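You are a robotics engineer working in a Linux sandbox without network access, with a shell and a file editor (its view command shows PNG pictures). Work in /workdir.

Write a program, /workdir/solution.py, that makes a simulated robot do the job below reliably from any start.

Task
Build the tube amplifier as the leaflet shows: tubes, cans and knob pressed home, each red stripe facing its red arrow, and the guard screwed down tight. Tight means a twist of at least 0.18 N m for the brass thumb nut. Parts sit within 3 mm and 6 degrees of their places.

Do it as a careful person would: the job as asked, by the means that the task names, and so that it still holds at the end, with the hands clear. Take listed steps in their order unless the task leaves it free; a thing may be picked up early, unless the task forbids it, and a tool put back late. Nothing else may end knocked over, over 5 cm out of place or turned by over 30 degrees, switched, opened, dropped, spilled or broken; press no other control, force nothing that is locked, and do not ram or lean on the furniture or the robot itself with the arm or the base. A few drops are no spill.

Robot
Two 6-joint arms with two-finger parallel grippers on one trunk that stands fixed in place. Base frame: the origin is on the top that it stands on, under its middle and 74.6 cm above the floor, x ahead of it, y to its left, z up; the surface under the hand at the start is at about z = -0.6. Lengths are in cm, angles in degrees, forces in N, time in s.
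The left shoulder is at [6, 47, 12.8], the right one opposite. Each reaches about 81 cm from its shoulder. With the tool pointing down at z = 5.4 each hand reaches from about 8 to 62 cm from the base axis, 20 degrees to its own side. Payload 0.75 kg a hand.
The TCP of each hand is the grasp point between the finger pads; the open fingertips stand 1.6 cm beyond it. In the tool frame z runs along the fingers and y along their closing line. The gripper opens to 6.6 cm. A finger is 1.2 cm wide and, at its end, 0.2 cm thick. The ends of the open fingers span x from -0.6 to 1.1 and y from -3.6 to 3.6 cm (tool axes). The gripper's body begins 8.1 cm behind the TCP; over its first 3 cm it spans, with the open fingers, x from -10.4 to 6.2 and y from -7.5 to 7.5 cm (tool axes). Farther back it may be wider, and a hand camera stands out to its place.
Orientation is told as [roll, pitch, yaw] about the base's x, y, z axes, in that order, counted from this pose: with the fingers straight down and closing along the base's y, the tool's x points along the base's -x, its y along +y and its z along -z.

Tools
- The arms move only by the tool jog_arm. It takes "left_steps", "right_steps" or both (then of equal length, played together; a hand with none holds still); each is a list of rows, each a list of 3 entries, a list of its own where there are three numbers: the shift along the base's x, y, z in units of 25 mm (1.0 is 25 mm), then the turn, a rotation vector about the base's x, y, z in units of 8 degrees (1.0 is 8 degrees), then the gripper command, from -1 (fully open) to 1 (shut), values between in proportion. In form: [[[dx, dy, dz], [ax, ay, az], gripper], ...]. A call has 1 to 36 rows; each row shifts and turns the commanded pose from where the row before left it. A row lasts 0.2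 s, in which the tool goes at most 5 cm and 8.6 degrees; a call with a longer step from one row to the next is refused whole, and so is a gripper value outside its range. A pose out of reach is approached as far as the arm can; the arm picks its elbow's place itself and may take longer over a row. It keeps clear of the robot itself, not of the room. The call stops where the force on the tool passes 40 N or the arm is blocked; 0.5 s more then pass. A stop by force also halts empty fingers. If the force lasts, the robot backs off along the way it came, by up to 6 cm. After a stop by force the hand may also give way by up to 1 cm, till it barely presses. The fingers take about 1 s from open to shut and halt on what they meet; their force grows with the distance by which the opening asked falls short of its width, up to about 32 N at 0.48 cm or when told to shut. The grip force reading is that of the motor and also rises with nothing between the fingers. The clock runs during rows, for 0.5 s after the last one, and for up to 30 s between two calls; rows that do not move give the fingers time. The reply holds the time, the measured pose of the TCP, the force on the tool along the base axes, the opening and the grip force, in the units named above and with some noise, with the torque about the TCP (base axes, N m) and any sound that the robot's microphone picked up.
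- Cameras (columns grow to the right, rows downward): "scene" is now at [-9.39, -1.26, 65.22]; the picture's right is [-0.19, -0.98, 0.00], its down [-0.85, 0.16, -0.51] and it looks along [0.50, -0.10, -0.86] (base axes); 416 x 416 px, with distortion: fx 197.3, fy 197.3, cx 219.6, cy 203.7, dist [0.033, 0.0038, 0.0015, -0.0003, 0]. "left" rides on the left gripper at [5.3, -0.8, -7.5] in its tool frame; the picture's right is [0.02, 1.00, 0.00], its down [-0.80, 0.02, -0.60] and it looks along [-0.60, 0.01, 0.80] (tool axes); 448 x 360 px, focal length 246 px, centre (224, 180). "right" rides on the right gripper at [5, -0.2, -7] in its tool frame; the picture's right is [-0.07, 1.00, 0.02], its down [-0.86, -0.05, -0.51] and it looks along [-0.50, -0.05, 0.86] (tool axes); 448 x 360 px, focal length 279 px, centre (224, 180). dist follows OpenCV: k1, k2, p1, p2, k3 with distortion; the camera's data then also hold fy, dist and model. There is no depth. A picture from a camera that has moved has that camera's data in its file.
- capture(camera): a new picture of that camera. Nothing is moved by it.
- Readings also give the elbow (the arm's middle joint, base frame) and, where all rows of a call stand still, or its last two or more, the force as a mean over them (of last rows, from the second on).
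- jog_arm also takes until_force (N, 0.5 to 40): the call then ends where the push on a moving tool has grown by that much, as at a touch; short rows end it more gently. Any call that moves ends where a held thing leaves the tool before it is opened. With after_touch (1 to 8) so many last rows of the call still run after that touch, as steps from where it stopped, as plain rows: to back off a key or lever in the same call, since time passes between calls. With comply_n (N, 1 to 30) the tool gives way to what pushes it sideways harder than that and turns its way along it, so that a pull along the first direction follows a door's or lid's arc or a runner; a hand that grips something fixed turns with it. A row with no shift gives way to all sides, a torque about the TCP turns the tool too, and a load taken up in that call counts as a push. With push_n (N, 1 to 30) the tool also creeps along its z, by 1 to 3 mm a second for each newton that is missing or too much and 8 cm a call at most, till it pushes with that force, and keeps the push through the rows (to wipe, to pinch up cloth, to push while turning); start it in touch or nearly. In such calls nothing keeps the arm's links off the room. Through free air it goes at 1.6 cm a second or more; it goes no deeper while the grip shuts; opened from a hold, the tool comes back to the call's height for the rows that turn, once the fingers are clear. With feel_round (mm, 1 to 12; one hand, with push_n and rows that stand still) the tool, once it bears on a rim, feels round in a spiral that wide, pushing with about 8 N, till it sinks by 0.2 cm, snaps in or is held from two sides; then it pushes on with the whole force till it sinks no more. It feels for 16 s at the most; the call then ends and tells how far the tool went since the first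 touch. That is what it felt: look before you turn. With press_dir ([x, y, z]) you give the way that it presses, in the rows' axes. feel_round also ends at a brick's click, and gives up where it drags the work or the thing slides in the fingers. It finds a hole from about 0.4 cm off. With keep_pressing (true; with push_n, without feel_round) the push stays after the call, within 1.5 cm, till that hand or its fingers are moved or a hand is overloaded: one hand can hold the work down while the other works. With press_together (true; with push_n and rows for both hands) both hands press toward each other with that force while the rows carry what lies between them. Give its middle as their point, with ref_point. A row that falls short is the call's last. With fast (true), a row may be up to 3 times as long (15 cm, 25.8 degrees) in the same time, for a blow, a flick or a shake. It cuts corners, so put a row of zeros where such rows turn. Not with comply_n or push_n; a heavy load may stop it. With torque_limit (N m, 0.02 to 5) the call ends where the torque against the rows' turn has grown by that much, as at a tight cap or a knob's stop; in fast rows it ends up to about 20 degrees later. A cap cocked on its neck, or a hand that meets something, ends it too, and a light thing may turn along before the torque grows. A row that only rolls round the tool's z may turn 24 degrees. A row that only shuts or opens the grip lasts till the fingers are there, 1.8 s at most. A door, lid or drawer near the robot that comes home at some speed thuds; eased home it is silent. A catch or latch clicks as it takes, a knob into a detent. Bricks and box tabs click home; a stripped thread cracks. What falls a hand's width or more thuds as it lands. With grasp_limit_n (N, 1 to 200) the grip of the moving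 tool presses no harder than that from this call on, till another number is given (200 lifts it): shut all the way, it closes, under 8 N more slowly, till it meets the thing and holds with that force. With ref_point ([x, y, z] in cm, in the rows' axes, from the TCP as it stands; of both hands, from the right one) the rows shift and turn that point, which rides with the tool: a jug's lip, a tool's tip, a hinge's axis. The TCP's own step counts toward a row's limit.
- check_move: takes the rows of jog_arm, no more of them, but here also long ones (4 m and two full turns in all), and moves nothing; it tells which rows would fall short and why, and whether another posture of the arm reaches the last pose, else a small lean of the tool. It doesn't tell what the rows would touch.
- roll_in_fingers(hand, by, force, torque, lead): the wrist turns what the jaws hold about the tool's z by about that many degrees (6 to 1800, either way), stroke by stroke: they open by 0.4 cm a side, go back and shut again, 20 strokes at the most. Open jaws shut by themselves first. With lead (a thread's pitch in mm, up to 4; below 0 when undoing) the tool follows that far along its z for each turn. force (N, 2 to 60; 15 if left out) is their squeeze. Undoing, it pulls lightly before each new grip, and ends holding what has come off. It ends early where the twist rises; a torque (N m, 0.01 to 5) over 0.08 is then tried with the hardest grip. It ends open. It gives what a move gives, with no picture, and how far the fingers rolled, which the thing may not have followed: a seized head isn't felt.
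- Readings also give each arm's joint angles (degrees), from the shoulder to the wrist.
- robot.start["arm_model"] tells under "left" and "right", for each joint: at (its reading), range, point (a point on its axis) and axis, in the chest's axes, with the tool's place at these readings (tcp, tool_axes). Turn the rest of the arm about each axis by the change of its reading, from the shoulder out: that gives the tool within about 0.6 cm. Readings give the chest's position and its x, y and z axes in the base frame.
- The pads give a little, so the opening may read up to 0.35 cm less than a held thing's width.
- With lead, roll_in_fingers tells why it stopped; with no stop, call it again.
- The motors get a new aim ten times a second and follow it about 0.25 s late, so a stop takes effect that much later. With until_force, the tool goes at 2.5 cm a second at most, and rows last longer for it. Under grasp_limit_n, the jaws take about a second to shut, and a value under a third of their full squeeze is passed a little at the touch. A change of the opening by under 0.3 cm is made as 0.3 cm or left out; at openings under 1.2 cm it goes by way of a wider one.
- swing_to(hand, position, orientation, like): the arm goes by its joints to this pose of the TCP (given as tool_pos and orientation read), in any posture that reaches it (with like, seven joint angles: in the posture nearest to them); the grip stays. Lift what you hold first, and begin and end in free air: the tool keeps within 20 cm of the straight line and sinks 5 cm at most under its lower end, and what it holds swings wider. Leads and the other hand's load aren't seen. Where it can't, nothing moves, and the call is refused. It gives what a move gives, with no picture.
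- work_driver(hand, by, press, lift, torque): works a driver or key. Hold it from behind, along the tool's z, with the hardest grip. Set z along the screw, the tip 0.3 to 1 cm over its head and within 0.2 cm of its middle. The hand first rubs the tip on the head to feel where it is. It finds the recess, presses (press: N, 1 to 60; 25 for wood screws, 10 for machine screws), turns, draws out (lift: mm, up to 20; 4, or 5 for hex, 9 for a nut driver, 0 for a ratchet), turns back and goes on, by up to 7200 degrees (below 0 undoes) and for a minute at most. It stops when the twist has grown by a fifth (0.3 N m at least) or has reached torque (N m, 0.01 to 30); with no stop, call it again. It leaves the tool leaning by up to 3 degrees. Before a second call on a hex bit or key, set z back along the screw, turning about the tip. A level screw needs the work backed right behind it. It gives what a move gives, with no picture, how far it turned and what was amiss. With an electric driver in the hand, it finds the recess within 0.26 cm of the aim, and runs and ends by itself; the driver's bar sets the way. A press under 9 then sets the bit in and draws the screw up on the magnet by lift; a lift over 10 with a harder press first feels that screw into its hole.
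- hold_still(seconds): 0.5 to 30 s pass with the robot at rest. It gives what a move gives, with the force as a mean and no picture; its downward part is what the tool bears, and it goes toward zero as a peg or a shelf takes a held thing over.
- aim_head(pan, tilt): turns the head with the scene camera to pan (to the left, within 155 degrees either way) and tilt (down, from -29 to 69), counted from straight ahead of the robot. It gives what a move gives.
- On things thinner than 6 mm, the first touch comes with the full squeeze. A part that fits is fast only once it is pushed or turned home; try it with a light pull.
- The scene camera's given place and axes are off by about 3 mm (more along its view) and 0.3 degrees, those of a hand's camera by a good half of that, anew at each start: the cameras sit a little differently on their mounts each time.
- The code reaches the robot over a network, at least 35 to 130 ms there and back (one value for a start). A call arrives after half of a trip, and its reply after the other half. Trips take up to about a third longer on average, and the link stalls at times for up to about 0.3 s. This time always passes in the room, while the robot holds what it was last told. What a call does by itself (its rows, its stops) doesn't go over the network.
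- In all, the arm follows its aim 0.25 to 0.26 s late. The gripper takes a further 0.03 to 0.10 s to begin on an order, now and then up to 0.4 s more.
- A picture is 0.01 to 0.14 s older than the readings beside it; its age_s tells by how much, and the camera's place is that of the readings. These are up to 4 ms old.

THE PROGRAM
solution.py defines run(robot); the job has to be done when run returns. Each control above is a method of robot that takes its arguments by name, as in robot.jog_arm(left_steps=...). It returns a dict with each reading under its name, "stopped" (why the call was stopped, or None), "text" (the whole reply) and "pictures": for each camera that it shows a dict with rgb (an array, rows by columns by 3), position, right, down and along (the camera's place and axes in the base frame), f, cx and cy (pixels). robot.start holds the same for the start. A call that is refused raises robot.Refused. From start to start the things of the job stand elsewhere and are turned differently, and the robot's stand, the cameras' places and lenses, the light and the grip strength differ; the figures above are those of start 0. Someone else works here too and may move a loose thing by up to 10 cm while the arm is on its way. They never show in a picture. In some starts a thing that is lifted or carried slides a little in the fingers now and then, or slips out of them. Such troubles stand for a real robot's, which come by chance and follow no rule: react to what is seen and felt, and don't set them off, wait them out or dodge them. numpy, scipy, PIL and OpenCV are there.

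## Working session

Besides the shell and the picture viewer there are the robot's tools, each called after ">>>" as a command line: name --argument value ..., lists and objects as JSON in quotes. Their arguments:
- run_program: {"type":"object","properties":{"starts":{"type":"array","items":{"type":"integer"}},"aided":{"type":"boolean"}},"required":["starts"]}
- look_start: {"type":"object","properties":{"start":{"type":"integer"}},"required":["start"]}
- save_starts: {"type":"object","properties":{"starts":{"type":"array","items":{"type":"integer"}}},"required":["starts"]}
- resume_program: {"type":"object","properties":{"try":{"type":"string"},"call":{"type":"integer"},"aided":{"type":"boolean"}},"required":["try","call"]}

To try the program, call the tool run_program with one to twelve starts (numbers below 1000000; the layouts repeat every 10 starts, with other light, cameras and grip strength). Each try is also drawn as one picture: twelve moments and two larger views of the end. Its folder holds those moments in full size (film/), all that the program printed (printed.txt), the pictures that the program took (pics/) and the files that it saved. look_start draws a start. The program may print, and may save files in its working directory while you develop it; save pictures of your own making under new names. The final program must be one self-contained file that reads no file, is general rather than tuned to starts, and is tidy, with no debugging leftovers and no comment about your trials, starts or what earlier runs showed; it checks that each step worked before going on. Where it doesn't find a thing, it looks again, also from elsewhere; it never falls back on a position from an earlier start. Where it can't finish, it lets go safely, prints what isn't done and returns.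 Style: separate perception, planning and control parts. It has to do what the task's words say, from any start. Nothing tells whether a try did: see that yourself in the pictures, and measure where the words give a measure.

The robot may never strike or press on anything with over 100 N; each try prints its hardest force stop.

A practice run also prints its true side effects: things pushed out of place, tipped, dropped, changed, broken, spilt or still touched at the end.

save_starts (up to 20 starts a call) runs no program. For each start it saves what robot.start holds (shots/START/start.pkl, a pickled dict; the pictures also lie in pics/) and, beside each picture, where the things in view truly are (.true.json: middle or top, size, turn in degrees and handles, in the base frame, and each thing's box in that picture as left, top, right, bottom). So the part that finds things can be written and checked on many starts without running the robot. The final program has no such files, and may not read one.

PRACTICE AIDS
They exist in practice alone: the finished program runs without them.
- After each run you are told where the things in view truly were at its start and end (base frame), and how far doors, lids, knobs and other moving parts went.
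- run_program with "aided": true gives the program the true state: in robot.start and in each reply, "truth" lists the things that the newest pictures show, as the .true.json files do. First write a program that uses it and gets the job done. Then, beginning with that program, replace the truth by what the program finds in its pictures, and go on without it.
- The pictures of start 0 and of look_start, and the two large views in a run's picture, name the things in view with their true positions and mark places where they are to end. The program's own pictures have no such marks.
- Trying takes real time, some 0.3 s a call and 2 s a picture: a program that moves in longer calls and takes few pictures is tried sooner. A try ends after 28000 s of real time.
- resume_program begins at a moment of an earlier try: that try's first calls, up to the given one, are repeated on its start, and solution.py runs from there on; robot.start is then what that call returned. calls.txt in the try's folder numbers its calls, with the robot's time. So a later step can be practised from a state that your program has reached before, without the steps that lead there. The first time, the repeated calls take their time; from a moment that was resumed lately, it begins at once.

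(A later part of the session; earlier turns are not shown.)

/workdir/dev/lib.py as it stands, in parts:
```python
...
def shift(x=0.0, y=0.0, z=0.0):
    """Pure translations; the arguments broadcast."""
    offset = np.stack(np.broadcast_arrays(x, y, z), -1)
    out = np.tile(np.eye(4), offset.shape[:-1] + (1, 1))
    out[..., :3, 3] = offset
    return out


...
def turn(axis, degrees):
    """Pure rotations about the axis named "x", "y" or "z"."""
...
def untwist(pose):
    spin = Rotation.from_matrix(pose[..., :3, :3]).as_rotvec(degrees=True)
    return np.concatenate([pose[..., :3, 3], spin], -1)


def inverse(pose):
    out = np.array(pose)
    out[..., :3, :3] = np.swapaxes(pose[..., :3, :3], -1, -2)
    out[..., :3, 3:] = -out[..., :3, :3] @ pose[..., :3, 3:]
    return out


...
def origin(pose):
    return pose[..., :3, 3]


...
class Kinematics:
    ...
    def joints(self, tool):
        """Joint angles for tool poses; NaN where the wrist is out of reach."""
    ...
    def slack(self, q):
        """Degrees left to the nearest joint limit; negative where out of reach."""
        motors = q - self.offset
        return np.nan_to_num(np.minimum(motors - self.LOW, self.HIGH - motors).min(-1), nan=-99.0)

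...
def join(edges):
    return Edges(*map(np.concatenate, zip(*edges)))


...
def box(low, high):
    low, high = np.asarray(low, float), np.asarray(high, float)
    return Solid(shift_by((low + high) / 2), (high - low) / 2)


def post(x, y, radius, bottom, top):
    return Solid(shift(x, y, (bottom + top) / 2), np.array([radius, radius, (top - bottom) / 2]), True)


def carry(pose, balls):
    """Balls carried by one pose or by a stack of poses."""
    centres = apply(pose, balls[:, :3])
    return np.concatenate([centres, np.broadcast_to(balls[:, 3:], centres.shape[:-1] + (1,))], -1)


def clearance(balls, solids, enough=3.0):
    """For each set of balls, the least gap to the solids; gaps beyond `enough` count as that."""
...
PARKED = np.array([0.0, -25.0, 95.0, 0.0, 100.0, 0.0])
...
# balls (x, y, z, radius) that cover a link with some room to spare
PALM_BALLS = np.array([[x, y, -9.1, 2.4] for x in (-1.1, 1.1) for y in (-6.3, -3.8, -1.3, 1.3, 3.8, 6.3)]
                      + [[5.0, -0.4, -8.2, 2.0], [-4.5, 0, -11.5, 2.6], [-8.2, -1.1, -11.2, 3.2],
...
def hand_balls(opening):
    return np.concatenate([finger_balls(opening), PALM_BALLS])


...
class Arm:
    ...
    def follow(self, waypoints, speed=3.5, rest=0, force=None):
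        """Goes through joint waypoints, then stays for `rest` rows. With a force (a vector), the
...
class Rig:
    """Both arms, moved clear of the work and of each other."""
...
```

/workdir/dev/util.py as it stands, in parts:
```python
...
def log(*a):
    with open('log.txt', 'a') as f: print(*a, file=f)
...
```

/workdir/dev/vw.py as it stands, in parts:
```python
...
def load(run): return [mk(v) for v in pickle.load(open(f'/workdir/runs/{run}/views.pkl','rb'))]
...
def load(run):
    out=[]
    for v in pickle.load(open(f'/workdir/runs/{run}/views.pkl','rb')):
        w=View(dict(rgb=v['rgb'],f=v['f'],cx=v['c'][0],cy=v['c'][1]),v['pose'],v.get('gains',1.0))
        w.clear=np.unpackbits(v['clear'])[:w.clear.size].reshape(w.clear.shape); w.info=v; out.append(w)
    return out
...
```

```bash
cd /workdir && cat src/70_lookout.py src/80_handling.py dev/util.py dev/e8.py dev/sh.py dev/ed.py build.sh
```

```text
# ======================================================================================
# Perception in motion: taking the cameras to where they see
# ======================================================================================

class Lookout:
    """Keeps the world up to date."""

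    WORK_MIDDLE, WORK_REACH = (33.0, 0.0), (26.0, 68.0)

    def __init__(self, rig):
        self.rig = rig
        self.world = self.calibration = None
        self.views = []

    def look(self, arm):
        """A view from a hand, in which the fingers and the other arm are ruled out."""
        view, other = arm.look(), self.rig.other(arm)
        for hand, side in itertools.product((arm, other), (-1, 1)):
            corners = apply(hand.pose, finger_corners(hand.opening, side))[:16 if hand is arm else None]
            if view.local(corners)[:, 2].min() > 0.5:
                view.blank(corners, 5)
        view.screens = arm_solids(other.kinematics, other.q)[:3] + [PALM.moved(other.pose)]
        return view

    def overview(self, pan=0.0, tilt=56.0):
        self.rig.robot.aim_head(pan=pan, tilt=tilt)
        picture = self.rig.robot.capture(camera="scene")["pictures"]["scene"]
        return View(picture, camera_pose(picture))

    def find_work(self):
        """Finds the chassis with the head's camera and calibrates both arms on it."""
        rig = self.rig
        rig.unexplored = [box([-100, -150, -10], [150, 150, 13]), box([58, -150, 0], [150, 150, 31])]
        for pan, tilt in ((0, 56), (15, 50), (-15, 62)):
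            scene = self.overview(pan, tilt)
            for chassis in rough_poses(scene, CHASSIS, 0.96, [40, 0, 5.5], (20, 45), 10)[:3]:
                board = rough_poses(scene, BOARD, 0.96, origin(chassis) - 5 * Z, (18, 18), 4)[0]
                self.world = rig.world = World(0.96, chassis, board)
                self.calibration = Calibration(rig.arms, self.world)
                arms = sorted(rig.arms.values(), key=lambda arm: norm(arm.kinematics.shoulder - origin(chassis)))
                if all(self.calibrate(arm) for arm in arms):
                    return
        raise Setback("the chassis was not found")

    def calibrate(self, arm, wanted=6):
        """Looks at the chassis from postures that differ widely. False if it does not show."""
        world = self.world
        q, _ = self.rig.space(arm).viewpoints(arm.mount, origin(world.chassis) + Z, [22, 29, 36], [5, 25, 40, 52])
        q = q[(np.abs(q[:, 3]) < 85) & (np.abs(q[:, 5]) < 140)]
        postures = [q[np.argmin(effort(q - np.median(q, 0)))]]
        while len(postures) < wanted + 3:
            postures.append(q[np.argmax(np.min([effort(q - other) for other in postures], 0))])
        gains, misses = [], 0
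        while len(gains) < wanted and misses < (4 if gains else 2):
            choice = np.argmin(effort(np.array(postures[:wanted - len(gains) if gains else 1]) - arm.q))
            self.rig.travel(arm, postures.pop(choice))
            view = self.look(arm)
            fit = find_chassis_near(view, world.scale, world.chassis)
            if fit.support < 0.65 or fit.count < 100:
                misses += 1
                continue
            self.calibration.add(arm, arm.motors, view, CHASSIS, fit)
            self.calibration.solve()
            gains.append(colour_gains(view, world.scale, fit.pose))
        if gains:
            arm.colour_gains = np.median(gains, 0)
        self.rig.park(arm)
        return len(gains) >= wanted - 1

    def sweep(self, arm, points, needs, rng):
        """Takes pictures till each point has been seen as often as it needs, or no posture helps."""
        space, lens = self.rig.space(arm), self.look(arm)
        own = points[norm(points - arm.kinematics.shoulder) < 62]
        q = np.concatenate([rng.permutation(space.viewpoints(arm.mount, target * [1, 1, 0] + 3 * Z, [27, 31],
                                                             [rng.uniform(8, 30)])[0])[:40]
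                            for target in rng.permutation(own)[:40]])
        cameras = arm.camera(q)
        rays = points - origin(cameras)[:, None]
        worth = (sample(lens.clear, lens.pixels(apply(lens.pose @ inverse(cameras), points)))
                 * np.clip((48 - norm(rays)) / 10, 0, 1) * np.clip(-5 * unit(rays)[..., 2] - 3, 0, 1))
        for solid in self.world.screens()[:2] + STAND:
            worth *= [~solid.hides(points, eye) for eye in origin(cameras)]
        shots = []
        while (gains := np.minimum(worth, needs) @ needs).max() > 18:
            best = np.argmax(gains / (1.0 + effort(q - arm.q)))
            self.rig.travel(arm, q[best])
            shots.append((arm, arm.motors, self.look(arm)))
            needs -= np.minimum(worth[best], needs)
            worth[norm(origin(cameras) - origin(cameras[best])) < 8] *= 0.3
        return shots

    def survey(self):
        """Takes pictures of the whole work top, and refines the calibration on the board."""
        world = self.world
        points = free_spots(world, self.WORK_MIDDLE, self.WORK_REACH, spacing=4.0)
        points = np.concatenate([points + 1.5 * Z, points[::2] + PILLAR.length * Z])
        needs = np.where(world.placed(BOARD.levels(), world.board)[1].distance(points * [1, 1, 0]) < 12, 2.0, 0.7)
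        rng = np.random.default_rng(len(self.calibration.sightings))
        shots = []
        for arm in self.rig.arms.values():
            own = (points[:, 1] * arm.kinematics.side < 4)
            shots += self.sweep(arm, points[own], needs[own], rng)
            self.rig.park(arm)
        self.views = [view for _, _, view in shots]
        board, screens = fit_board(world, self.views).pose, world.screens()
        for arm, motors, view in shots:
            for shape, pose, hiding in ((BOARD, board, screens), (CHASSIS, world.chassis, screens[6:])):
                if len(visible_edges(shape, world.scale, pose, view, hiding).points) > 40:
                    fit = fit_shape(shape, world.scale, pose, [view], [0.5] * 6, (8, 6, 4, 3, 2), hiding)
                    if fit.support > 0.7:
                        self.calibration.add(arm, motors, view, shape, fit)
        self.calibration.solve()
        for arm, motors, view in shots:
            view.pose = arm.camera(motors + arm.kinematics.offset)

    def find_parts(self, wanted):
        spots = free_spots(self.world, self.WORK_MIDDLE, self.WORK_REACH)
        sights = [sight for kind in dict.fromkeys(wanted) for sight in sights_of(self.world, kind, self.views, spots, 10)]
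        self.world.parts += distinct_parts(self.world, sights, wanted)
        self.rig.unexplored = []

    def measure_hold(self, arm, views):
        """Finds how a part sits between the fingers; returns how well the views bear that out."""
        part, scale = arm.load, self.world.scale
        screens = self.world.screens(part)
        part.pose = search_pose(part.kind, scale, part.pose, views, [0.25, 0.03, 0.25, 0.6, 5, 0.6],
                                arm.grip @ shift(FINGER_MIDDLE, 0, 0.7), screens).pose
        arm.hold(part)
        return likeness(part.kind, scale, part.pose, views, screens)
# ======================================================================================
# Control: picking up, passing on and setting down
# ======================================================================================

def squared_up(kind, pose, tool):
    """The pose that a part takes when flat fingers shut on it."""
    pads = tool @ shift(FINGER_MIDDLE, 0, 0.7)
    local = inverse(pads) @ pose
    spine = 0 if kind is GUARD else 2
    along = local[:3, spine]
    touched = origin(local) - along * (origin(local) @ along)
    turned = twist([0, 0, 0, *np.degrees(np.cross(along, unit(along * [1, 0, 1])))])
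    return pads @ shift_by(touched * [1, 0, 1]) @ turned @ shift_by(-touched) @ local


class Handler:
    def __init__(self, rig, lookout, planner):
        self.rig, self.lookout, self.planner, self.world = rig, lookout, planner, rig.world

    def take(self, arm, part, grip, opening):
        """Goes up to a part, checks its place, and shuts the fingers on it."""
        arm.asked_opening = min(opening, FULL_OPENING)
        self.rig.reach(arm, part.pose @ grip @ Planner.BACK_OFF)
        view = self.lookout.look(arm)
        pivot = inverse(part.pose) @ frame(origin(part.pose @ grip), origin(part.pose @ grip) - view.eye, X)
        pose = search_pose(part.kind, self.world.scale, part.pose, [view], [0.25, 0.25, 0.05, 0.5, 0.5, 2], pivot,
                           self.world.screens(part)).pose
        log("  take: off", untwist(inverse(part.pose @ grip) @ pose @ grip), round(likeness(part.kind, self.world.scale, pose, [view], self.world.screens(part)), 2))
        show(view, part.kind, pose)
        part.pose = pose
        arm.glide(pose @ grip @ shift(z=-1.5), speed=1.5)
        arm.glide(pose @ grip, speed=0.6, rest=2)
        log("  at", untwist(inverse(pose @ grip) @ arm.pose))
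        part.pose = squared_up(part.kind, pose, arm.pose)
        arm.hold(part)
        arm.set_opening(0.0)
        log("  shut", arm.opening, arm.reply[arm.hand + "_grip_force"])

    def let_go(self, arm, room=1.0):
        arm.load = None
        arm.set_opening(arm.opening + 0.2 + room)
        arm.glide(arm.pose @ Planner.BACK_OFF, speed=1.2)

    def measure(self, arm):
        before = arm.grip
        view = self.lookout.look(arm)
        score = self.lookout.measure_hold(arm, [view])
        show(view, arm.load.kind, arm.load.pose)
        log("  in hand", untwist(inverse(before) @ arm.grip), round(score, 2))

    def pick(self, part, prospects):
        pick = self.planner.picks(part, prospects)[0]
        arm = pick.arm
        self.rig.park(self.rig.other(arm))
        self.take(arm, part, pick.grip, pick.opening)
        arm.glide(shift(z=3) @ arm.pose, rest=3)
        self.measure(arm)
        return arm

    def pass_on(self, giver, handover):
        part, taker = giver.load, self.rig.other(giver)
        self.rig.park(taker)
        self.rig.reach(giver, handover.meeting @ giver.grip)
        self.take(taker, part, handover.grip, giver.opening + 1.6)
        self.let_go(giver)
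        self.measure(taker)
        self.rig.park(giver)
        return taker

    def bring(self, part, seat):
        prospects = self.planner.prospects(part, seat)
        arm = self.pick(part, prospects)
        for _ in range(4):
            cost, goal = self.planner.seating(arm, seat)
            handover = cost > 2.5 and self.planner.handover(arm, self.rig.other(arm), prospects)
            if not handover or cost < handover.cost:
                return arm, goal
            arm = self.pass_on(arm, handover)
import pickle, time, os, traceback
np.set_printoptions(precision=2, suppress=True, linewidth=200)
_LOG = []
def log(*a):
    with open('log.txt', 'a') as f: print(*a, file=f)
class Spy:
    """records the replies of the robot"""
    def __init__(s, robot):
        s._r = robot; s.start = robot.start; s.Refused = robot.Refused; s.truth = {}; s.n = 0; s.clock = 0
        s._note(robot.start)
    def _note(s, r):
        if r.get('truth'): s.truth = r['truth']
        s.clock = r.get('clock', s.clock)
    def __getattr__(s, name):
        def call(**kw):
            r = getattr(s._r, name)(**kw); s.n += 1; s._note(r)
            known = ('clock', 'left_', 'right_', 'chest', 'head pan', 'taken', 'left joints allow', 'right joints allow')
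            extra = [l for l in r['text'].split('\n') if not l.startswith(known)]
            if extra: log('   #', s.n, name, s.clock, extra)
            return r
        return call
def true_things(robot, name): return [t for t in robot.truth if t['name'] == name]
def keep(view, tag, **kw):
    _LOG.append(dict(rgb=view.rgb, pose=view.pose, f=view.focal, c=view.centre + .5, clear=np.packbits(view.clear), tag=tag, **kw)); return len(_LOG) - 1
def flush(): pickle.dump(_LOG, open('views.pkl', 'wb'))
TAG = ['']; RIG = []; _SHOWN = []
_look = Lookout.look
def _spy_look(self, arm):
    v = _look(self, arm); o = self.rig.other(arm); RIG[:] = [self.rig]; W = self.world
    v.index = keep(v, TAG[0], hand=arm.hand, motors=arm.motors, tool=arm.pose, other=o.pose, gains=arm.colour_gains, opening=arm.opening, clock=arm.robot.clock, call=arm.robot.n, truth=arm.robot.truth,
                   chassis=W.chassis, board=W.board, scale=W.scale, parts=[(p.kind.name, p.pose, p.seated, p is arm.load, p is o.load) for p in W.parts], screens=[(s.pose, s.half, s.round) for s in v.screens]); return v
Lookout.look = _spy_look
def show(view, kind, pose, text=''):
    W = RIG[0].world; im = cv2.resize(view.rgb, None, fx=2, fy=2, interpolation=cv2.INTER_CUBIC)
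    for k, p in zip(*((kind, pose) if isinstance(kind, list) else ([kind], [pose]))):
        for q in view.pixels(apply(p, visible_edges(k, W.scale, p, view).points)): cv2.circle(im, tuple(((q + .5) * 32 - 8).astype(int).tolist()), 22, (255, 0, 255), -1, cv2.LINE_AA, 4)
    cv2.putText(im, f'{view.index} {_LOG[view.index]["hand"]} {TAG[0]} {text}', (4, 26), 0, .9, (255, 255, 0), 2)
    os.makedirs('shown', exist_ok=True); cv2.imwrite(f'shown/{len(_SHOWN):03d}.jpg', im[..., ::-1]); _SHOWN.append(1)
def guarded(f):
    def run(robot):
        try: f(Spy(robot))
        except Exception: log(traceback.format_exc()); print(traceback.format_exc()[-200:])
        flush()
    return run
def rel(arm, goal):
    d = untwist(inverse(goal) @ arm.load.pose); R = goal[:3,:3]
    return np.r_[R @ d[:3], R @ d[3:]]
@guarded
def run(robot):
    rig = Rig(robot); eyes = Lookout(rig)
    for arm in rig.arms.values(): arm.follow([PARKED])
    TAG[0] = 'cal'; eyes.find_work(); W = eyes.world
    TAG[0] = 'survey'; eyes.survey()
    eyes.find_parts([s.kind for s in SEATS])
    log(robot.clock, W.scale, [(p.kind.name, origin(p.pose).round(1).tolist(), round(p.l, 2)) for p in W.parts])
    pl = Planner(list(rig.arms.values()), W); H = Handler(rig, eyes, pl)
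    for seat in [SEATS[k] for k in (0, 4)]:
        TAG[0] = seat.name; log('==', seat.name, robot.n, robot.clock)
        part = [p for p in W.parts if p.kind is seat.kind and not p.seated][0]
        arm, goal = H.bring(part, seat)
        rig.reach(arm, shift(z=seat.entry + 1.5) @ goal @ arm.grip)
        arm.glide(shift(z=seat.entry + .5) @ goal @ arm.grip, speed=.5, rest=3)
        v = eyes.look(arm); eyes.measure_hold(arm, [v])
        fit = fit_shape(CHASSIS, W.scale, W.chassis, [v], [.2, .2, .1, .2, .2, .3], (8, 6, 4, 3, 2), W.screens()[6:])
        show(v, [part.kind, CHASSIS], [part.pose, fit.pose])
        g2 = fit.pose @ inverse(W.chassis) @ goal; log('chassis', origin(g2) - origin(goal), fit.support, fit.count); goal = shift_by(origin(g2) - origin(goal)) @ goal
        tip = apply(inverse(arm.grip), part.kind.bottom * Z)
        arm.settle(shift(z=seat.entry + .3) @ goal @ arm.grip, tip); log('hover', rel(arm, goal))
        for z in (0.7, 0.4, 0.0):
            arm.glide(shift(z=z) @ goal @ arm.grip, speed=.15, rest=3); log('down', z, rel(arm, goal), arm.reply[arm.hand + '_force'])
        for k in range(7):
            arm.read(robot.jog_arm(**{arm.hand + '_steps': [[[0, 0, -.1], [0, 0, 0], 1]] * 2 + [[[0, 0, 0], [0, 0, 0], 1]] * 3})); log('push', k, rel(arm, goal), arm.reply[arm.hand + '_force'], arm.opening)
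        arm.read(robot.hold_still(seconds=1)); log('still', rel(arm, goal), arm.reply[arm.hand + '_force'])
        H.measure(arm); log('seen', rel(arm, goal))
        for k in range(3):
            arm.read(robot.jog_arm(**{arm.hand + '_steps': [[[0, 0, .1], [0, 0, 0], 1]] * 2 + [[[0, 0, 0], [0, 0, 0], 1]] * 3})); log('pull', k, rel(arm, goal), arm.reply[arm.hand + '_force'], arm.opening)
            if arm.reply[arm.hand + '_force'][2] < 2: break
        H.let_go(arm); part.seated = True
        show(eyes.look(arm), part.kind, goal)
    rig.park(arm)
import sys,glob,cv2,numpy as np
run=glob.glob(f'/workdir/runs/{sys.argv[1]}')[0]; F=sorted(glob.glob(run+'/shown/*.jpg'))
sel=eval('np.r_['+sys.argv[2]+']') if len(sys.argv)>2 else range(len(F)); cols=int(sys.argv[3]) if len(sys.argv)>3 else 4
w=min(1500//cols,896); ims=[cv2.resize(cv2.imread(F[k]),(w,w*360//448),interpolation=cv2.INTER_AREA) for k in sel if k<len(F)]
ims+=[ims[0]*0]*(-len(ims)%cols); cv2.imwrite('/tmp/m.png',np.vstack([np.hstack(ims[k:k+cols]) for k in range(0,len(ims),cols)])); print(len(F))
def sub(p,*pairs):
    p='/workdir/'+p; s=open(p).read()
    for a,b in zip(pairs[::2],pairs[1::2]):
        assert a in s,(p,a); s=s.replace(a,b)
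    open(p,'w').write(s)
def cut(p,a,b,new):
    p='/workdir/'+p; s=open(p).read(); i=s.index(a); j=s.index(b,i+1) if b else len(s)
    open(p,'w').write(s[:i]+new+s[j:])
#!/bin/sh
cd /workdir
python3 - "$@" <<'PY'
import sys, glob
parts=[open(f).read().strip('\n') for f in sorted(glob.glob('src/*.py'))+sys.argv[1:]]
open('solution.py','w').write('\n\n\n'.join(parts)+'\n')
open('dev/lib.py','w').write('\n\n\n'.join(parts[:len(glob.glob('src/*.py'))])+'\n')
compile(open('solution.py').read(),'solution.py','exec')
PY
```

```bash
cd /workdir && ls runs | tr '\n' ' '; cat dev/vw.py | head -70; python3 - <<'E'
import json
for n in range(10):
    t=json.load(open(f'/workdir/dev/truth{n}.json'))
    if n==0: print(t[:2] if isinstance(t,list) else list(t.items())[:2])
E
cat runs/011_start3/log.txt | head -80
```

```text
002_start4 003_start4 004_start6 005_start6 006_start3 006_start4 006_start6 007_start4 007_start6 008_start0 008_start1 008_start2 008_start3 008_start4 008_start5 008_start6 008_start7 008_start8 008_start9 009_start7 010_start10 010_start11 010_start12 010_start13 010_start14 010_start15 010_start16 010_start18 010_start19 011_start3 import pickle,cv2,numpy as np
from lib import *
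np.set_printoptions(precision=2, suppress=True, linewidth=200)
def mk(v):
    w=View(dict(rgb=v['rgb'],f=v['f'],cx=v['c'][0],cy=v['c'][1]),v['pose'])
    if 'clear' in v: w.clear=np.unpackbits(v['clear'])[:w.clear.size].reshape(w.clear.shape)
    w.info=v
    return w
def load(run): return [mk(v) for v in pickle.load(open(f'/workdir/runs/{run}/views.pkl','rb'))]
def rect(view,o,u,v,ur,vr,ppc=20,gain=1,step=1):
    a=np.arange(ur[0],ur[1],1/ppc); b=np.arange(vr[0],vr[1],1/ppc)
    P=o+a[None,:,None]*u+b[:,None,None]*v
    im=cv2.remap(view.rgb,view.pixels(P).astype(np.float32),None,cv2.INTER_CUBIC)
    im=(255*(im/255.)**(1/gain)).astype(np.uint8).copy()
    ov=im.copy()
    for x in np.arange(np.ceil(ur[0]),ur[1],step):
        c=int(round((x-ur[0])*ppc)); cv2.line(ov,(c,0),(c,im.shape[0]),(255,255,0) if x==0 else (0,255,255),1)
    for y in np.arange(np.ceil(vr[0]),vr[1],step):
        c=int(round((y-vr[0])*ppc)); cv2.line(ov,(0,c),(im.shape[1],c),(255,255,0) if y==0 else (0,255,255),1)
    im=cv2.addWeighted(im,.75,ov,.25,0)
    for x in np.arange(np.ceil(ur[0]),ur[1],step):
        if x%2==0 or ppc>30: cv2.putText(im,'%g'%x,(int((x-ur[0])*ppc)-4,10),0,.35,(255,0,0),1)
    for y in np.arange(np.ceil(vr[0]),vr[1],step):
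        if y%2==0 or ppc>30: cv2.putText(im,'%g'%y,(0,int((y-vr[0])*ppc)+3),0,.35,(255,0,0),1)
    return im
def save(ims,cols=None,path='/tmp/m.png'):
    cols=cols or len(ims); h=max(i.shape[0] for i in ims); w=max(i.shape[1] for i in ims)
    W=np.zeros((h*((len(ims)+cols-1)//cols),w*cols,3),np.uint8)
    for k,i in enumerate(ims): W[k//cols*h:k//cols*h+i.shape[0],k%cols*w:k%cols*w+i.shape[1]]=i
    cv2.imwrite(path,W[...,::-1])
NAMES={'can':'capacitor can','large tube':'large vacuum tube','small tube':'small vacuum tube','knob':'volume knob','pillar':'guard pillar','thumb nut':'brass thumb nut','guard':'tube guard'}
def balanced(V):
    s=V[-1].info['scale']; G={}
    for h in HANDS:
        t=[np.median(sample(v.image,v.pixels(apply(v.info['fit'],patch(np.linspace(-3,3,7),[4.5,5.2,6],6.3,())*s))),0)[:3] for v in V if v.info['tag']=='cal' and v.info['hand']==h]
        t=np.array(t); G[h]=np.median(t.mean(1,keepdims=True)/t,0)
    out=[]
    for v in V:
        w=View(dict(rgb=v.rgb,f=v.focal,cx=v.centre[0]+.5,cy=v.centre[1]+.5),v.pose,G.get(v.info.get('hand'),1.0)); w.clear=v.clear; w.info=v.info; out.append(w)
    return out
def draw(view,kind,scale,pose,screens=(),r=5,size=240,im=None):
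    c=apply(pose,origin(kind.solids()[0].pose)*scale); px=view.pixels(c); k=size/2/(view.focal*r/view.local(c)[2])
    M=np.array([[k,0,size/2-k*px[0]],[0,k,size/2-k*px[1]]]); im=cv2.warpAffine(view.rgb,M,(size,size),flags=cv2.INTER_CUBIC)
    e=visible_edges(kind,scale,pose,view,screens)
    for p in view.pixels(apply(pose,e.points)): cv2.circle(im,tuple(((M@np.r_[p,1])*16).astype(int).tolist()),12,(255,0,255),-1,cv2.LINE_AA,4)
    return im
def label(im,t): cv2.putText(im,t,(2,12),0,.42,(255,255,0)); return im
def load(run):
    out=[]
    for v in pickle.load(open(f'/workdir/runs/{run}/views.pkl','rb')):
        w=View(dict(rgb=v['rgb'],f=v['f'],cx=v['c'][0],cy=v['c'][1]),v['pose'],v.get('gains',1.0))
        w.clear=np.unpackbits(v['clear'])[:w.clear.size].reshape(w.clear.shape); w.info=v; out.append(w)
    return out
DATA=['010_start10','010_start11','010_start12','010_start13','010_start14','010_start15','010_start16','009_start7','010_start18','010_start19']
def scene(n):
    V=load(DATA[n]); T=V[0].info['truth']; W=V[-1].info
    ch=[t for t in T if t['name']=='amplifier chassis'][0]
    off=np.r_[origin(W['chassis'])[:2]-ch['centre'][:2], W['board'][2,3]-ch['foot_top_z'][0]]
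    G={}; P=apply(W['chassis'],W['scale']*CHASSIS.PATCHES[:24,:3])
    for h in HANDS:
        c=[np.median(sample(v.rgb,v.pixels(P)[v.sees(P)]),0) for v in V if v.info['tag']=='cal' and v.info['hand']==h]
        g=[v.info['gains'] for v in V if v.info.get('hand')==h][-1]*np.array([1,1.015,0.98])
        G[h]=g*190/(np.median(c,0)*g).mean()
    out=[]
    for v in V[1:]:
        w=View(dict(rgb=v.rgb,f=v.focal,cx=v.centre[0]+.5,cy=v.centre[1]+.5),v.pose,G[v.info['hand']]); w.clear=v.clear; w.info=v.info; out.append(w)
    return out,World(W['scale'],W['chassis'],W['board']),T,off
KINDS={k.name:k for k in (CAN,LARGE_TUBE,SMALL_TUBE,KNOB,PILLAR,NUT,GUARD)}
def mid(kind,pose,s): return apply(pose,s*origin(kind.solids()[0].pose))
[{'name': 'amplifier chassis', 'centre': [41.1, -12.3, 8.8], 'size': [25.5, 17.2, 16.8], 'yaw': 102.0, 'tilt': 0, 'foot_top_z': [0.4, 17.2], 'box': [187, 136, 262, 201]}, {'name': 'guard pillar', 'centre': [47.3, -33.2, 5.5], 'size': [1.5, 1.4, 10.3], 'yaw': -23.0, 'tilt': 0, 'foot_top_z': [0.4, 10.7], 'box': [265, 140, 274, 160]}]
149.6 0.9752158130848354 [('knob', [16.0, 31.5, -0.6], np.float64(1.11)), ('large tube', [40.4, 54.8, 2.0], np.float64(1.03)), ('pillar', [43.4, -11.2, 0.2], np.float64(1.02)), ('pillar', [40.0, -3.0, 0.3], np.float64(0.98)), ('can', [40.5, 34.4, 1.6], np.float64(0.98)), ('guard', [22.8, -8.2, 1.6], np.float64(0.95)), ('thumb nut', [14.0, 7.6, -0.6], np.float64(0.94)), ('thumb nut', [15.5, -8.5, -0.6], np.float64(0.89)), ('large tube', [46.2, 40.0, 1.7], np.float64(0.73)), ('can', [18.0, 20.6, 1.5], np.float64(0.67)), ('small tube', [19.2, 54.9, 0.4], np.float64(0.39)), ('small tube', [24.9, 37.9, 1.9], np.float64(0.01))]
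== can C1 65 149.6
  take: off [-0.05  0.03  0.   -0.09  0.2   0.24] 0.58
  at [0.05 0.05 0.03 0.12 0.04 0.16]
  shut 2.28 33.0
  in hand [-0.01 -0.01  0.05  0.09 -0.77  0.12] 0.01
  take: off [-0.21  0.   -0.07 -0.18 -0.06  0.51] 0.21
  at [ 0.12 -0.01  0.03 -0.09  0.31  0.15]
  shut 2.29 33.4
  in hand [-0.08 -0.   -0.13 -0.   -1.18  0.01] 0.01
  take: off [-0.02 -0.04 -0.   -0.24  0.01  0.41] 0.85
  at [-0.13  0.07 -0.    0.07 -0.29  0.12]
  shut 2.3 32.8
  in hand [ 0.04 -0.   -0.32  0.27 -0.97 -0.01] 0.54
chassis [ 0.02 -0.06 -0.02] 0.986013986013986 143
hover [-0.05  0.    1.1  -0.29 -0.24  0.09]
down 0.7 [ 0.09 -0.16  0.87 -0.18 -0.27 -0.2 ] [-6.5, 5.8, 0.3]
down 0.4 [ 0.03 -0.01  0.52  0.05 -0.19 -0.03] [2.0, -1.5, 7.5]
down 0.0 [-0.09  0.    0.31  0.01  0.01  0.05] [-1.4, 0.7, 9.0]
push 0 [ 0.08 -0.09  0.13 -0.26 -0.41 -0.01] [2.4, -2.7, 15.7] 2.28
   # 106 jog_arm 274.4 ['heard: snap']
push 1 [ 0.13 -0.13 -0.25 -0.42 -0.69  0.01] [2.1, -2.2, 14.2] 2.28
push 2 [ 0.13 -0.15 -0.34 -0.49 -0.77  0.02] [3.0, -3.1, 22.6] 2.28
push 3 [ 0.21 -0.19 -0.58 -0.73 -1.1   0.08] [-0.9, -0.8, 22.8] 2.28
push 4 [ 0.25 -0.25 -0.75 -0.89 -1.38  0.03] [-3.8, 0.0, 23.4] 2.28
push 5 [ 0.34 -0.33 -1.11 -1.12 -1.73  0.06] [-1.7, -0.3, 23.6] 2.28
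push 6 [ 0.4  -0.43 -1.59 -1.17 -1.67  0.08] [-2.4, -0.9, 24.8] 2.27
still [ 0.41 -0.43 -1.6  -1.18 -1.7   0.08] [-1.4, 0.1, 24.2]
  in hand [ 0.32  0.    0.22 -0.09 -3.8   0.01] 0.0
seen [ 0.4  -0.43 -1.35  1.56  0.92  0.07]
pull 0 [ 0.4  -0.44 -1.37  1.57  0.93  0.07] [-1.8, -0.1, 19.1] 2.27
pull 1 [ 0.38 -0.42 -1.36  1.74  1.23  0.05] [-4.2, 1.7, 10.2] 2.28
pull 2 [ 0.36 -0.41 -1.35  1.81  1.32  0.04] [-1.0, -0.5, 4.3] 2.28
== small tube V1 120 292.5
  take: off [-0.01  0.06  0.03  0.16 -0.11 -0.45] 1.07
   # 123 jog_arm 302.4 ["left hand out of reach, approached as far as the arm can: row 4 (row 4: the arm would meet the robot's body; short by 0.9 cm and 0.0 degrees)"]
   # 124 jog_arm 303.3 ["left hand out of reach, approached as far as the arm can: row 2 (row 2: the arm would meet the robot's body; short by 0.5 cm and 0.0 degrees)"]
  at [-0.04 -0.03 -2.84  0.13 -0.11  0.11]
  shut 0.0 26.0
  in hand [ 0.07 -0.    0.02  0.22  0.61 -0.16] 0.0
  take: off [ 0.11 -0.12  0.03  0.04  0.01 -0.09] 0.0
  at [-0.02  0.06 -0.    0.05 -0.    0.25]
  shut 0.0 25.9
  in hand [-0.12 -0.01  0.08 -0.01 -1.51 -0.09] 0.0
  take: off [ 0.06 -0.06  0.02  0.   -0.   -0.01] 0.0
  at [ 0.03 -0.05  0.02  0.22 -0.04  0.24]
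  shut 0.0 25.6
  in hand [-0.22 -0.   -0.16  0.07 -7.08 -0.01] 0.0
chassis [ 0.   -0.06 -0.04] 0.9824561403508771 57
hover [ 0.07 -0.04  0.99  0.3   0.21 -0.09]
down 0.7 [-0.07  0.09  0.76 -0.21 -0.1  -0.17] [10.0, -9.4, 0.9]
down 0.4 [-0.   -0.06  0.53 -0.28 -0.31 -0.08] [-5.3, 4.5, 0.1]
down 0.0 [ 0.04  0.11 -0.21  0.27  0.13  0.16] [-3.7, 3.5, 0.1]
push 0 [ 0.07  0.11 -0.56  0.4   0.19  0.18] [1.8, -2.1, 4.8] 0.0
push 1 [ 0.03  0.14 -1.04  0.35  0.12  0.23] [1.6, -1.7, 5.0] 0.0
push 2 [ 0.04  0.1  -1.49  0.33  0.11  0.35] [2.0, -1.2, 5.3] 0.0
push 3 [ 0.02  0.08 -1.99  0.34  0.07  0.38] [1.9, -0.9, 5.6] 0.0
push 4 [ 0.02  0.09 -2.55  0.36  0.07  0.29] [2.7, -2.8, 5.1] 0.0
push 5 [ 0.04  0.06 -2.67  0.34 -0.02  0.27] [1.2, -4.3, 17.4] 0.0
push 6 [ 0.15 -0.03 -2.66  0.14 -0.54  0.26] [-0.5, -3.2, 22.4] 0.0
still [ 0.15 -0.03 -2.66  0.14 -0.54  0.26] [-0.2, -2.6, 21.9]
  in hand [-0.01  0.    0.   -0.03 -0.13  0.02] 0.0
seen [ 0.15 -0.05 -2.66  0.01 -0.53  0.27]
pull 0 [ 0.16 -0.05 -2.66  0.   -0.53  0.27] [-2.4, -0.7, 15.7] 0.0
pull 1 [ 0.04  0.05 -2.65  0.24 -0.24  0.25] [-4.1, 2.8, 1.7] 0.0
```

View /workdir/start0/pics/000_scene.png

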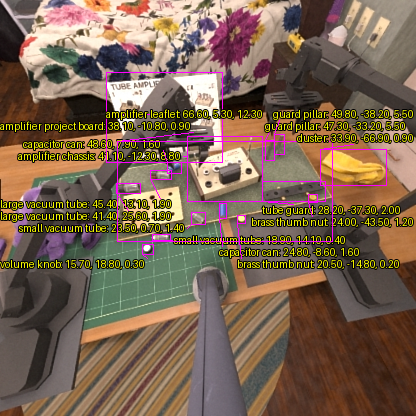

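```bash
cd /workdir && python3 - <<'E'
import json
ab={'amplifier chassis':'CH','capacitor can':'can','large vacuum tube':'LT','small vacuum tube':'st','volume knob':'kn','guard pillar':'pi','brass thumb nut':'nut','tube guard':'G'}
for n in range(10):
    t=json.load(open(f'/workdir/dev/truth{n}.json'))
    print(n,' '.join(f"{ab[x['name']]}({x['centre'][0]:.0f},{x['centre'][1]:.0f},t{x['tilt']:.0f}"+(f",y{x['yaw']:.0f}" if ab[x['name']] in('CH','G') else '')+")" for k in ab for x in t if x['name']==k))
print(set(x['name'] for n in range(10) for x in json.load(open(f'/workdir/dev/truth{n}.json'))))
E
ls shots | tr '\n' ' '; cat dev/h9.py
```

```text
0 CH(41,-12,t0,y102) can(49,8,t90) can(25,-9,t90) LT(45,13,t92) LT(41,26,t92) st(24,1,t90) st(19,14,t90) kn(16,19,t0) pi(47,-33,t0) pi(50,-38,t0) nut(24,-44,t0) nut(20,-15,t0) G(28,-37,t0,y92)
1 CH(37,11,t0,y156) can(38,37,t90) can(16,26,t90) LT(42,25,t92) LT(40,44,t92) st(14,30,t90) st(24,24,t90) kn(13,10,t0) pi(41,-14,t0) pi(46,-19,t0) nut(15,-22,t0) nut(31,-20,t0) G(24,-18,t0,y90)
2 CH(40,6,t0,y-95) can(42,24,t90) can(20,27,t90) LT(44,28,t92) LT(48,37,t92) st(20,18,t98) st(27,19,t90) kn(22,6,t0) pi(43,-18,t0) pi(41,-22,t0) nut(15,0,t0) nut(26,2,t0) G(25,-18,t0,y86)
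3 CH(38,17,t0,y-92) can(40,33,t90) can(20,20,t90) LT(44,54,t92) LT(46,44,t92) st(22,25,t90) st(17,56,t90) kn(16,32,t0) pi(40,-3,t0) pi(44,-11,t0) nut(16,-8,t0) nut(14,8,t0) G(23,-8,t0,y88)
4 CH(40,12,t0,y-85) can(46,36,t90) can(18,15,t90) LT(44,31,t92) LT(41,47,t75) st(17,20,t90) st(15,29,t90) kn(24,10,t0) pi(45,-15,t0) pi(44,-22,t0) nut(38,-28,t0) nut(32,-20,t0) G(26,-17,t0,y88)
5 CH(41,-9,t0,y-86) can(43,22,t90) can(25,-9,t90) LT(44,29,t92) LT(48,13,t92) st(19,6,t104) st(17,-9,t90) kn(18,3,t0) pi(47,-28,t0) pi(45,-38,t0) nut(18,-15,t0) nut(35,-41,t0) G(26,-34,t0,y90)
6 CH(44,19,t0,y-77) can(49,50,t90) can(23,59,t90) LT(46,42,t92) LT(52,38,t92) st(23,38,t90) st(18,57,t90) kn(20,37,t0) pi(46,-5,t0) pi(44,-11,t0) nut(19,-9,t0) nut(24,14,t0) G(24,-8,t0,y-94)
7 CH(40,8,t0,y-88) can(44,32,t90) can(19,10,t90) LT(45,43,t94) LT(37,32,t0) st(12,24,t90) st(21,6,t75) kn(22,42,t28) pi(46,-18,t0) pi(44,-21,t0) nut(18,-23,t0) nut(21,-5,t0) G(28,-19,t0,y91)
8 CH(42,6,t0,y104) can(35,23,t0) can(17,34,t90) LT(40,28,t92) LT(43,37,t92) st(24,16,t90) st(19,21,t106) kn(15,26,t0) pi(48,-17,t0) pi(46,-24,t0) nut(40,-18,t0) nut(33,-34,t0) G(28,-24,t0,y93)
9 CH(39,-3,t0,y-91) can(43,17,t90) can(18,25,t90) LT(37,11,t92) LT(40,25,t92) st(23,7,t90) st(17,6,t90) kn(16,15,t0) pi(44,-22,t0) pi(39,-29,t0) nut(27,-32,t0) nut(13,-30,t0) G(24,-26,t0,y62)
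{'amplifier project board', 'small vacuum tube', 'large vacuum tube', 'amplifier chassis', 'guard pillar', 'duster', 'volume knob', 'purple band t-shirt', 'amplifier leaflet', 'brass thumb nut', 'tube guard', 'capacitor can'}
0 1 10 11 12 13 14 15 16 17 18 19 2 3 4 5 6 7 8 9 from vw import *
import sys,time,os
class FA:
    def __init__(s,hand): s.hand=hand; s.kinematics=Kinematics(hand,pickle.load(open('/workdir/shots/0/start.pkl','rb')))
def worlds(n):
    p=f'/tmp/w{n}.pkl'
    if not os.path.exists(p):
        V,W,T,off=scene(n); S=[v for v in V if v.info['tag']=='survey']
        spots=free_spots(W,Lookout.WORK_MIDDLE,Lookout.WORK_REACH)
        P=distinct_parts(W,[s for k in KINDS.values() for s in sights_of(W,k,S,spots,10)],[s.kind for s in SEATS])
        pickle.dump((W.scale,W.chassis,W.board,[(p.kind.name,p.pose) for p in P]),open(p,'wb'))
    s,c,b,P=pickle.load(open(p,'rb'))
    return World(s,c,b,[Part(KINDS[k],p) for k,p in P])
def desc(g): return f'{angle_between(axis_of(g),-Z)*np.sign(-g[2,0]+1e-6):.0f}@{apply(g,[.3,0,.6])[[0,2]].round(0).astype(int).tolist()}'.replace(' ','')
if __name__=='__main__':
  arms=[FA(h) for h in HANDS]
  for n in map(int,sys.argv[1].split(',')):
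    W=worlds(n); pl=Planner(arms,W); t0=time.time(); out=''
    for seat in SEATS:
        part=[p for p in W.parts if p.kind is seat.kind and not p.seated][0]
        pr=pl.prospects(part,seat); P=pl.picks(part,pr); out+=' | '+seat.name[-2:]
        if P:
            arm=P[0].arm; arm.load,arm.grip=part,P[0].grip; out+=f' {P[0].cost:.1f} {arm.hand[0]}{desc(arm.grip)}'
            for _ in range(4):
                c,pose=pl.seating(arm,seat); o=arms[arm is arms[0]]
                if c<2.5: break
                if part.kind.squat and c>2+pr[o].min(): out+=' down'; break
                h=pl.handover(arm,o,pr)
                if h is None and c>99: out+=' NONE'
                if h is None or c<h.cost: break
                arm=o; arm.load,arm.grip=part,h.grip; out+=f' z{origin(h.meeting@h.grip)[2]:.0f}>{arm.hand[0]}{desc(arm.grip)}'
        else: out+=f' NOPICK {[round(p.min(),1) for p in pr.values()]}'
        part.pose,part.seated=W.seat_pose(seat),True
    print(n,f'{time.time()-t0:.0f}s',out)
```

```bash
cd /workdir && cat > dev/e9.py <<'E'
import re
def run(robot):
    rig = Rig(robot); arm = rig.arms['left']
    for a in rig.arms.values(): a.follow([PARKED])
    def tool(az, r, z, lean, roll): return shift(6, 47, 0) @ turn('z', az) @ shift(r, 0, z) @ turn('y', 180 - lean) @ turn('z', roll)
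    first = True
    for az in (0, 40, -60):
        for roll in (0, 45, 90, 135, 165):
            for lean in (0, -15, -30):
                q = arm.kinematics.joints(tool(az, 24, 8, lean, roll)); arm.follow([q], rest=2); out = []
                for r in (13, 14.5, 16, 18, 20):
                    P = np.array([arm.pose, tool(az, r, 8, lean, roll), tool(az, r, 4, lean, roll), tool(az, r, 1.2, lean, roll)])
                    rows = [[(a / 2.5).tolist(), (b / 8).tolist(), 0.0] for a, b in zip(np.diff(origin(P), axis=0), untwist(P[1:] @ inverse(P[:-1]))[:, 3:])]
                    rep = robot.check_move(left_steps=rows); t = rep['text']
                    if first or (r == 20 and roll == 0 and lean == 0 and az == 0): log(list(rep), t); first = False
                    bad = sorted(set(re.findall(r"row (\d): the arm would meet", t)))
                    out.append(f"{r}:{''.join(bad) or ('-' if 'short' not in t else '?')}/{arm.kinematics.slack(arm.kinematics.joints(P[1:])).min():.0f}")
                log(az, roll, lean, ' '.join(out))
E
./build.sh dev/util.py dev/e9.py
```

```text
(no output)
```

>>> run_program --starts '[0]' --aided true

```text
start 0: the program ran to its end; ended at 141 s after 272 calls; force stops 0; side effects: none; picture: runs/012_start0/film.png
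truly, at the start (base frame, cm): amplifier chassis middle [41.1, -12.3, 8.8], turned 102.0 degrees; guard pillar middle [47.3, -33.2, 5.5], turned -23.0 degrees; guard pillar middle [49.8, -38.2, 5.5], turned 105.0 degrees; tube guard middle [28.2, -37.3, 2.0], turned 92.0 degrees; large vacuum tube middle [45.4, 13.1, 1.9], turned 160.0 degrees; large vacuum tube middle [41.4, 25.6, 1.9], turned -1.0 degrees; small vacuum tube middle [23.5, 0.7, 1.4], turned -48.0 degrees; small vacuum tube middle [18.9, 14.1, 0.4], turned 175.0 degrees; capacitor can middle [48.6, 7.9, 1.6], turned 26.0 degrees; capacitor can middle [24.8, -8.6, 1.6], turned 79.0 degrees; brass thumb nut middle [24.0, -43.5, 1.2], turned -147.0 degrees; brass thumb nut middle [20.5, -14.8, 0.2], turned -1.0 degrees; volume knob middle [15.7, 18.8, 0.3], turned 43.0 degrees; amplifier project board middle [38.1, -10.8, 0.9], turned -88.0 degrees; amplifier leaflet middle [66.6, 5.3, 12.3], turned -90.0 degrees; duster middle [33.9, -66.9, 0.9], its own corners [[28.1, -65.1, 0.6], [29.0, -73.2, -0.5], [41.8, -60.1, -0.5], [36.3, -53.1, -0.3]], 32% lying open
truly, at the end (base frame, cm): amplifier chassis middle [41.1, -12.3, 8.8], turned 102.0 degrees; guard pillar middle [47.3, -33.2, 5.5], turned -23.0 degrees; guard pillar middle [49.8, -38.2, 5.5], turned 105.0 degrees; tube guard middle [28.2, -37.3, 2.0], turned 92.0 degrees; large vacuum tube middle [45.4, 13.1, 1.9], turned 160.0 degrees; large vacuum tube middle [41.4, 25.6, 1.9], turned -1.0 degrees; small vacuum tube middle [23.5, 0.7, 1.4], turned -48.0 degrees; small vacuum tube middle [18.9, 14.1, 0.4], turned 175.0 degrees; capacitor can middle [48.6, 7.9, 1.6], turned 26.0 degrees; capacitor can middle [24.8, -8.6, 1.6], turned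 79.0 degrees; brass thumb nut middle [24.0, -43.5, 1.2], turned -147.0 degrees; brass thumb nut middle [20.5, -14.8, 0.2], turned -1.0 degrees; volume knob middle [15.7, 18.8, 0.3], turned 43.0 degrees; purple band t-shirt middle [30.7, 47.3, 2.5], its own corners (two of the hem, then the upper outer ends) [[17.7, 47.9, -0.2], [32.0, 50.3, -0.2], [22.1, 36.1, -0.5], [22.8, 54.8, -0.5]], the middle of its top edge [44.4, 46.3, 0.0], 14% lying open; duster middle [33.9, -66.9, 0.9], its own corners [[28.1, -65.1, 0.6], [29.0, -73.2, -0.5], [41.8, -60.1, -0.5], [36.3, -53.1, -0.3]], 32% lying open; amplifier project board middle [38.1, -10.8, 0.9], turned -88.0 degrees
```

```bash
cd /workdir && cat runs/012*/log.txt
```

```text
['stopped', 'text', 'left hand would fall short', 'truth', 'pictures'] left hand would fall short: row 2, 3 (row 2: the arm would meet the robot's body; short by 1.0 cm and 0.0 degrees; no clear posture reaches the last pose from here; it does with the tool turned by [-11.0, 11.0, 0.0] degrees about the base axes)
['stopped', 'text', 'every row is in reach', 'truth', 'pictures'] every row is in reach
0 0 0 13:2/10 14.5:3/13 16:3/15 18:-/19 20:-/23
0 0 -15 13:-/19 14.5:-/22 16:-/24 18:-/28 20:-/32
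0 0 -30 13:-/27 14.5:-/30 16:-/33 18:-/36 20:-/35
0 45 0 13:1/10 14.5:2/13 16:2/15 18:-/19 20:-/23
0 45 -15 13:1/19 14.5:2/22 16:-/24 18:-/28 20:-/32
0 45 -30 13:1/27 14.5:-/30 16:-/33 18:-/36 20:-/35
0 90 0 13:1/10 14.5:1/13 16:2/15 18:-/19 20:-/23
0 90 -15 13:1/19 14.5:2/22 16:-/24 18:-/28 20:-/32
0 90 -30 13:1/27 14.5:2/30 16:-/33 18:-/36 20:-/35
0 135 0 13:1/10 14.5:2/13 16:2/15 18:-/19 20:-/23
0 135 -15 13:1/19 14.5:2/22 16:-/24 18:-/28 20:-/32
0 135 -30 13:1/27 14.5:-/30 16:-/33 18:-/36 20:-/35
0 165 0 13:2/6 14.5:3/6 16:3/6 18:-/6 20:-/6
0 165 -15 13:3/6 14.5:-/6 16:-/6 18:-/6 20:-/6
0 165 -30 13:-/6 14.5:-/6 16:-/6 18:-/6 20:-/6
40 0 0 13:2/10 14.5:-/13 16:-/15 18:-/19 20:-/23
40 0 -15 13:-/19 14.5:-/22 16:-/24 18:-/28 20:-/32
40 0 -30 13:-/27 14.5:-/30 16:-/33 18:-/36 20:-/35
40 45 0 13:1/10 14.5:1/13 16:2/15 18:-/19 20:-/23
40 45 -15 13:1/19 14.5:1/22 16:3/24 18:-/28 20:-/32
40 45 -30 13:1/27 14.5:1/30 16:-/33 18:-/36 20:-/35
40 90 0 13:1/10 14.5:1/13 16:2/15 18:-/19 20:-/23
40 90 -15 13:1/19 14.5:1/22 16:2/24 18:-/28 20:-/32
40 90 -30 13:1/27 14.5:1/30 16:-/33 18:-/36 20:-/35
40 135 0 13:1/10 14.5:2/13 16:2/15 18:-/19 20:-/23
40 135 -15 13:1/19 14.5:2/22 16:-/24 18:-/28 20:-/32
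40 135 -30 13:1/27 14.5:-/30 16:-/33 18:-/36 20:-/35
40 165 0 13:2/6 14.5:3/6 16:3/6 18:-/6 20:-/6
40 165 -15 13:-/6 14.5:-/6 16:-/6 18:-/6 20:-/6
40 165 -30 13:-/6 14.5:-/6 16:-/6 18:-/6 20:-/6
-60 0 0 13:3/10 14.5:-/13 16:-/15 18:-/19 20:-/23
-60 0 -15 13:-/19 14.5:-/22 16:-/24 18:-/28 20:-/32
-60 0 -30 13:-/27 14.5:-/30 16:-/33 18:-/36 20:-/35
-60 45 0 13:1/10 14.5:2/13 16:3/15 18:-/19 20:-/23
-60 45 -15 13:1/19 14.5:-/22 16:-/24 18:-/28 20:-/32
-60 45 -30 13:1/27 14.5:-/30 16:-/33 18:-/36 20:-/35
-60 90 0 13:1/10 14.5:1/13 16:2/15 18:-/19 20:-/23
-60 90 -15 13:1/19 14.5:1/22 16:-/24 18:-/28 20:-/32
-60 90 -30 13:1/27 14.5:2/30 16:-/33 18:-/36 20:-/35
-60 135 0 13:1/10 14.5:2/13 16:2/15 18:-/19 20:-/23
-60 135 -15 13:1/19 14.5:2/22 16:-/24 18:-/28 20:-/32
-60 135 -30 13:1/27 14.5:-/30 16:-/33 18:-/36 20:-/35
-60 165 0 13:2/6 14.5:3/6 16:3/6 18:-/6 20:-/6
-60 165 -15 13:3/6 14.5:-/6 16:-/6 18:-/6 20:-/6
-60 165 -30 13:-/6 14.5:-/6 16:-/6 18:-/6 20:-/6
```

```bash
cd /workdir && python3 - <<'E'
import sys; sys.path.insert(0,'/workdir/dev'); from ed import *
sub('src/22_robot.py','[x, y, -9.1, 2.4]','[x, y, -10.0, 2.4]')
E
./build.sh; cd dev; cat > k1.py <<'E'
from lib import *
import re
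def tool(az, r, z, lean, roll): return shift(6, 47, 0) @ turn('z', az) @ shift(r, 0, z) @ turn('y', 180 - lean) @ turn('z', roll)
P=[];B=[]
for l in open('/workdir/runs/012_start0/log.txt'):
    if l[0]=='[': continue
    w=l.split(); az,roll,lean=map(float,w[:3])
    for e in w[3:]:
        r,b=e.split('/')[0].split(':'); k=9 if b=='-' else int(b)
        for i,z in enumerate((8,4,1.2)):
            if i+1<=k: P.append(tool(az,float(r),z,lean,roll)); B.append(i+1==k)
P=np.array(P);B=np.array(B); balls=carry(P,hand_balls(3.3))
res=[]
for R2,Rm,hm,R1,h in itertools.product((7.5,8,8.5,9),(8,8.5,9,9.5,10),(7,8,9,10),(9,10,11,12,13,13.5,14),(0.5,1.5,2.5,3.5)):
    g=clearance(balls,[post(6,47,R2,0,17),post(6,47,Rm,0,hm),post(6,47,R1,-2,h)])
    res.append((3*(B&(g>0)).sum()+(~B&(g<0)).sum(),(B&(g>0)).sum(),(~B&(g<0)).sum(),R2,Rm,hm,R1,h))
for r in sorted(res)[:6]: print([float(x) for x in r])
res=[]
for R2,Rm,hm,R1,h in itertools.product((7.5,8,8.5,9),(8,8.5,9,9.5,10),(7,8,9,10),(12,13,14,15,16),(0.,.5,1.5,2.5)):
  for w in (3,5,7,9):
    g=clearance(balls,[post(6,47,R2,0,17),post(6,47,Rm,0,hm),box([0,47-w,-2],[6+R1,47+w,h])])
    res.append((3*(B&(g>0)).sum()+(~B&(g<0)).sum(),(B&(g>0)).sum(),(~B&(g<0)).sum(),R2,Rm,hm,R1,h,w))
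for r in sorted(res)[:6]: print([float(x) for x in r])
print(B.sum(),len(B))
E
python3 k1.py
```

```text
[150.0, 36.0, 42.0, 7.5, 10.0, 8.0, 9.0, 0.5]
[150.0, 36.0, 42.0, 7.5, 10.0, 8.0, 9.0, 1.5]
[150.0, 36.0, 42.0, 7.5, 10.0, 8.0, 9.0, 2.5]
[150.0, 36.0, 42.0, 7.5, 10.0, 8.0, 9.0, 3.5]
[150.0, 36.0, 42.0, 7.5, 10.0, 8.0, 10.0, 0.5]
[150.0, 36.0, 42.0, 7.5, 10.0, 8.0, 10.0, 1.5]
[152.0, 36.0, 44.0, 7.5, 10.0, 8.0, 12.0, 0.0, 3.0]
[152.0, 36.0, 44.0, 7.5, 10.0, 8.0, 12.0, 0.0, 5.0]
[153.0, 36.0, 45.0, 7.5, 10.0, 8.0, 12.0, 0.5, 3.0]
[153.0, 36.0, 45.0, 7.5, 10.0, 8.0, 12.0, 0.5, 5.0]
[153.0, 36.0, 45.0, 7.5, 10.0, 8.0, 13.0, 0.0, 3.0]
[153.0, 36.0, 45.0, 7.5, 10.0, 8.0, 13.0, 0.0, 5.0]
75 577
```

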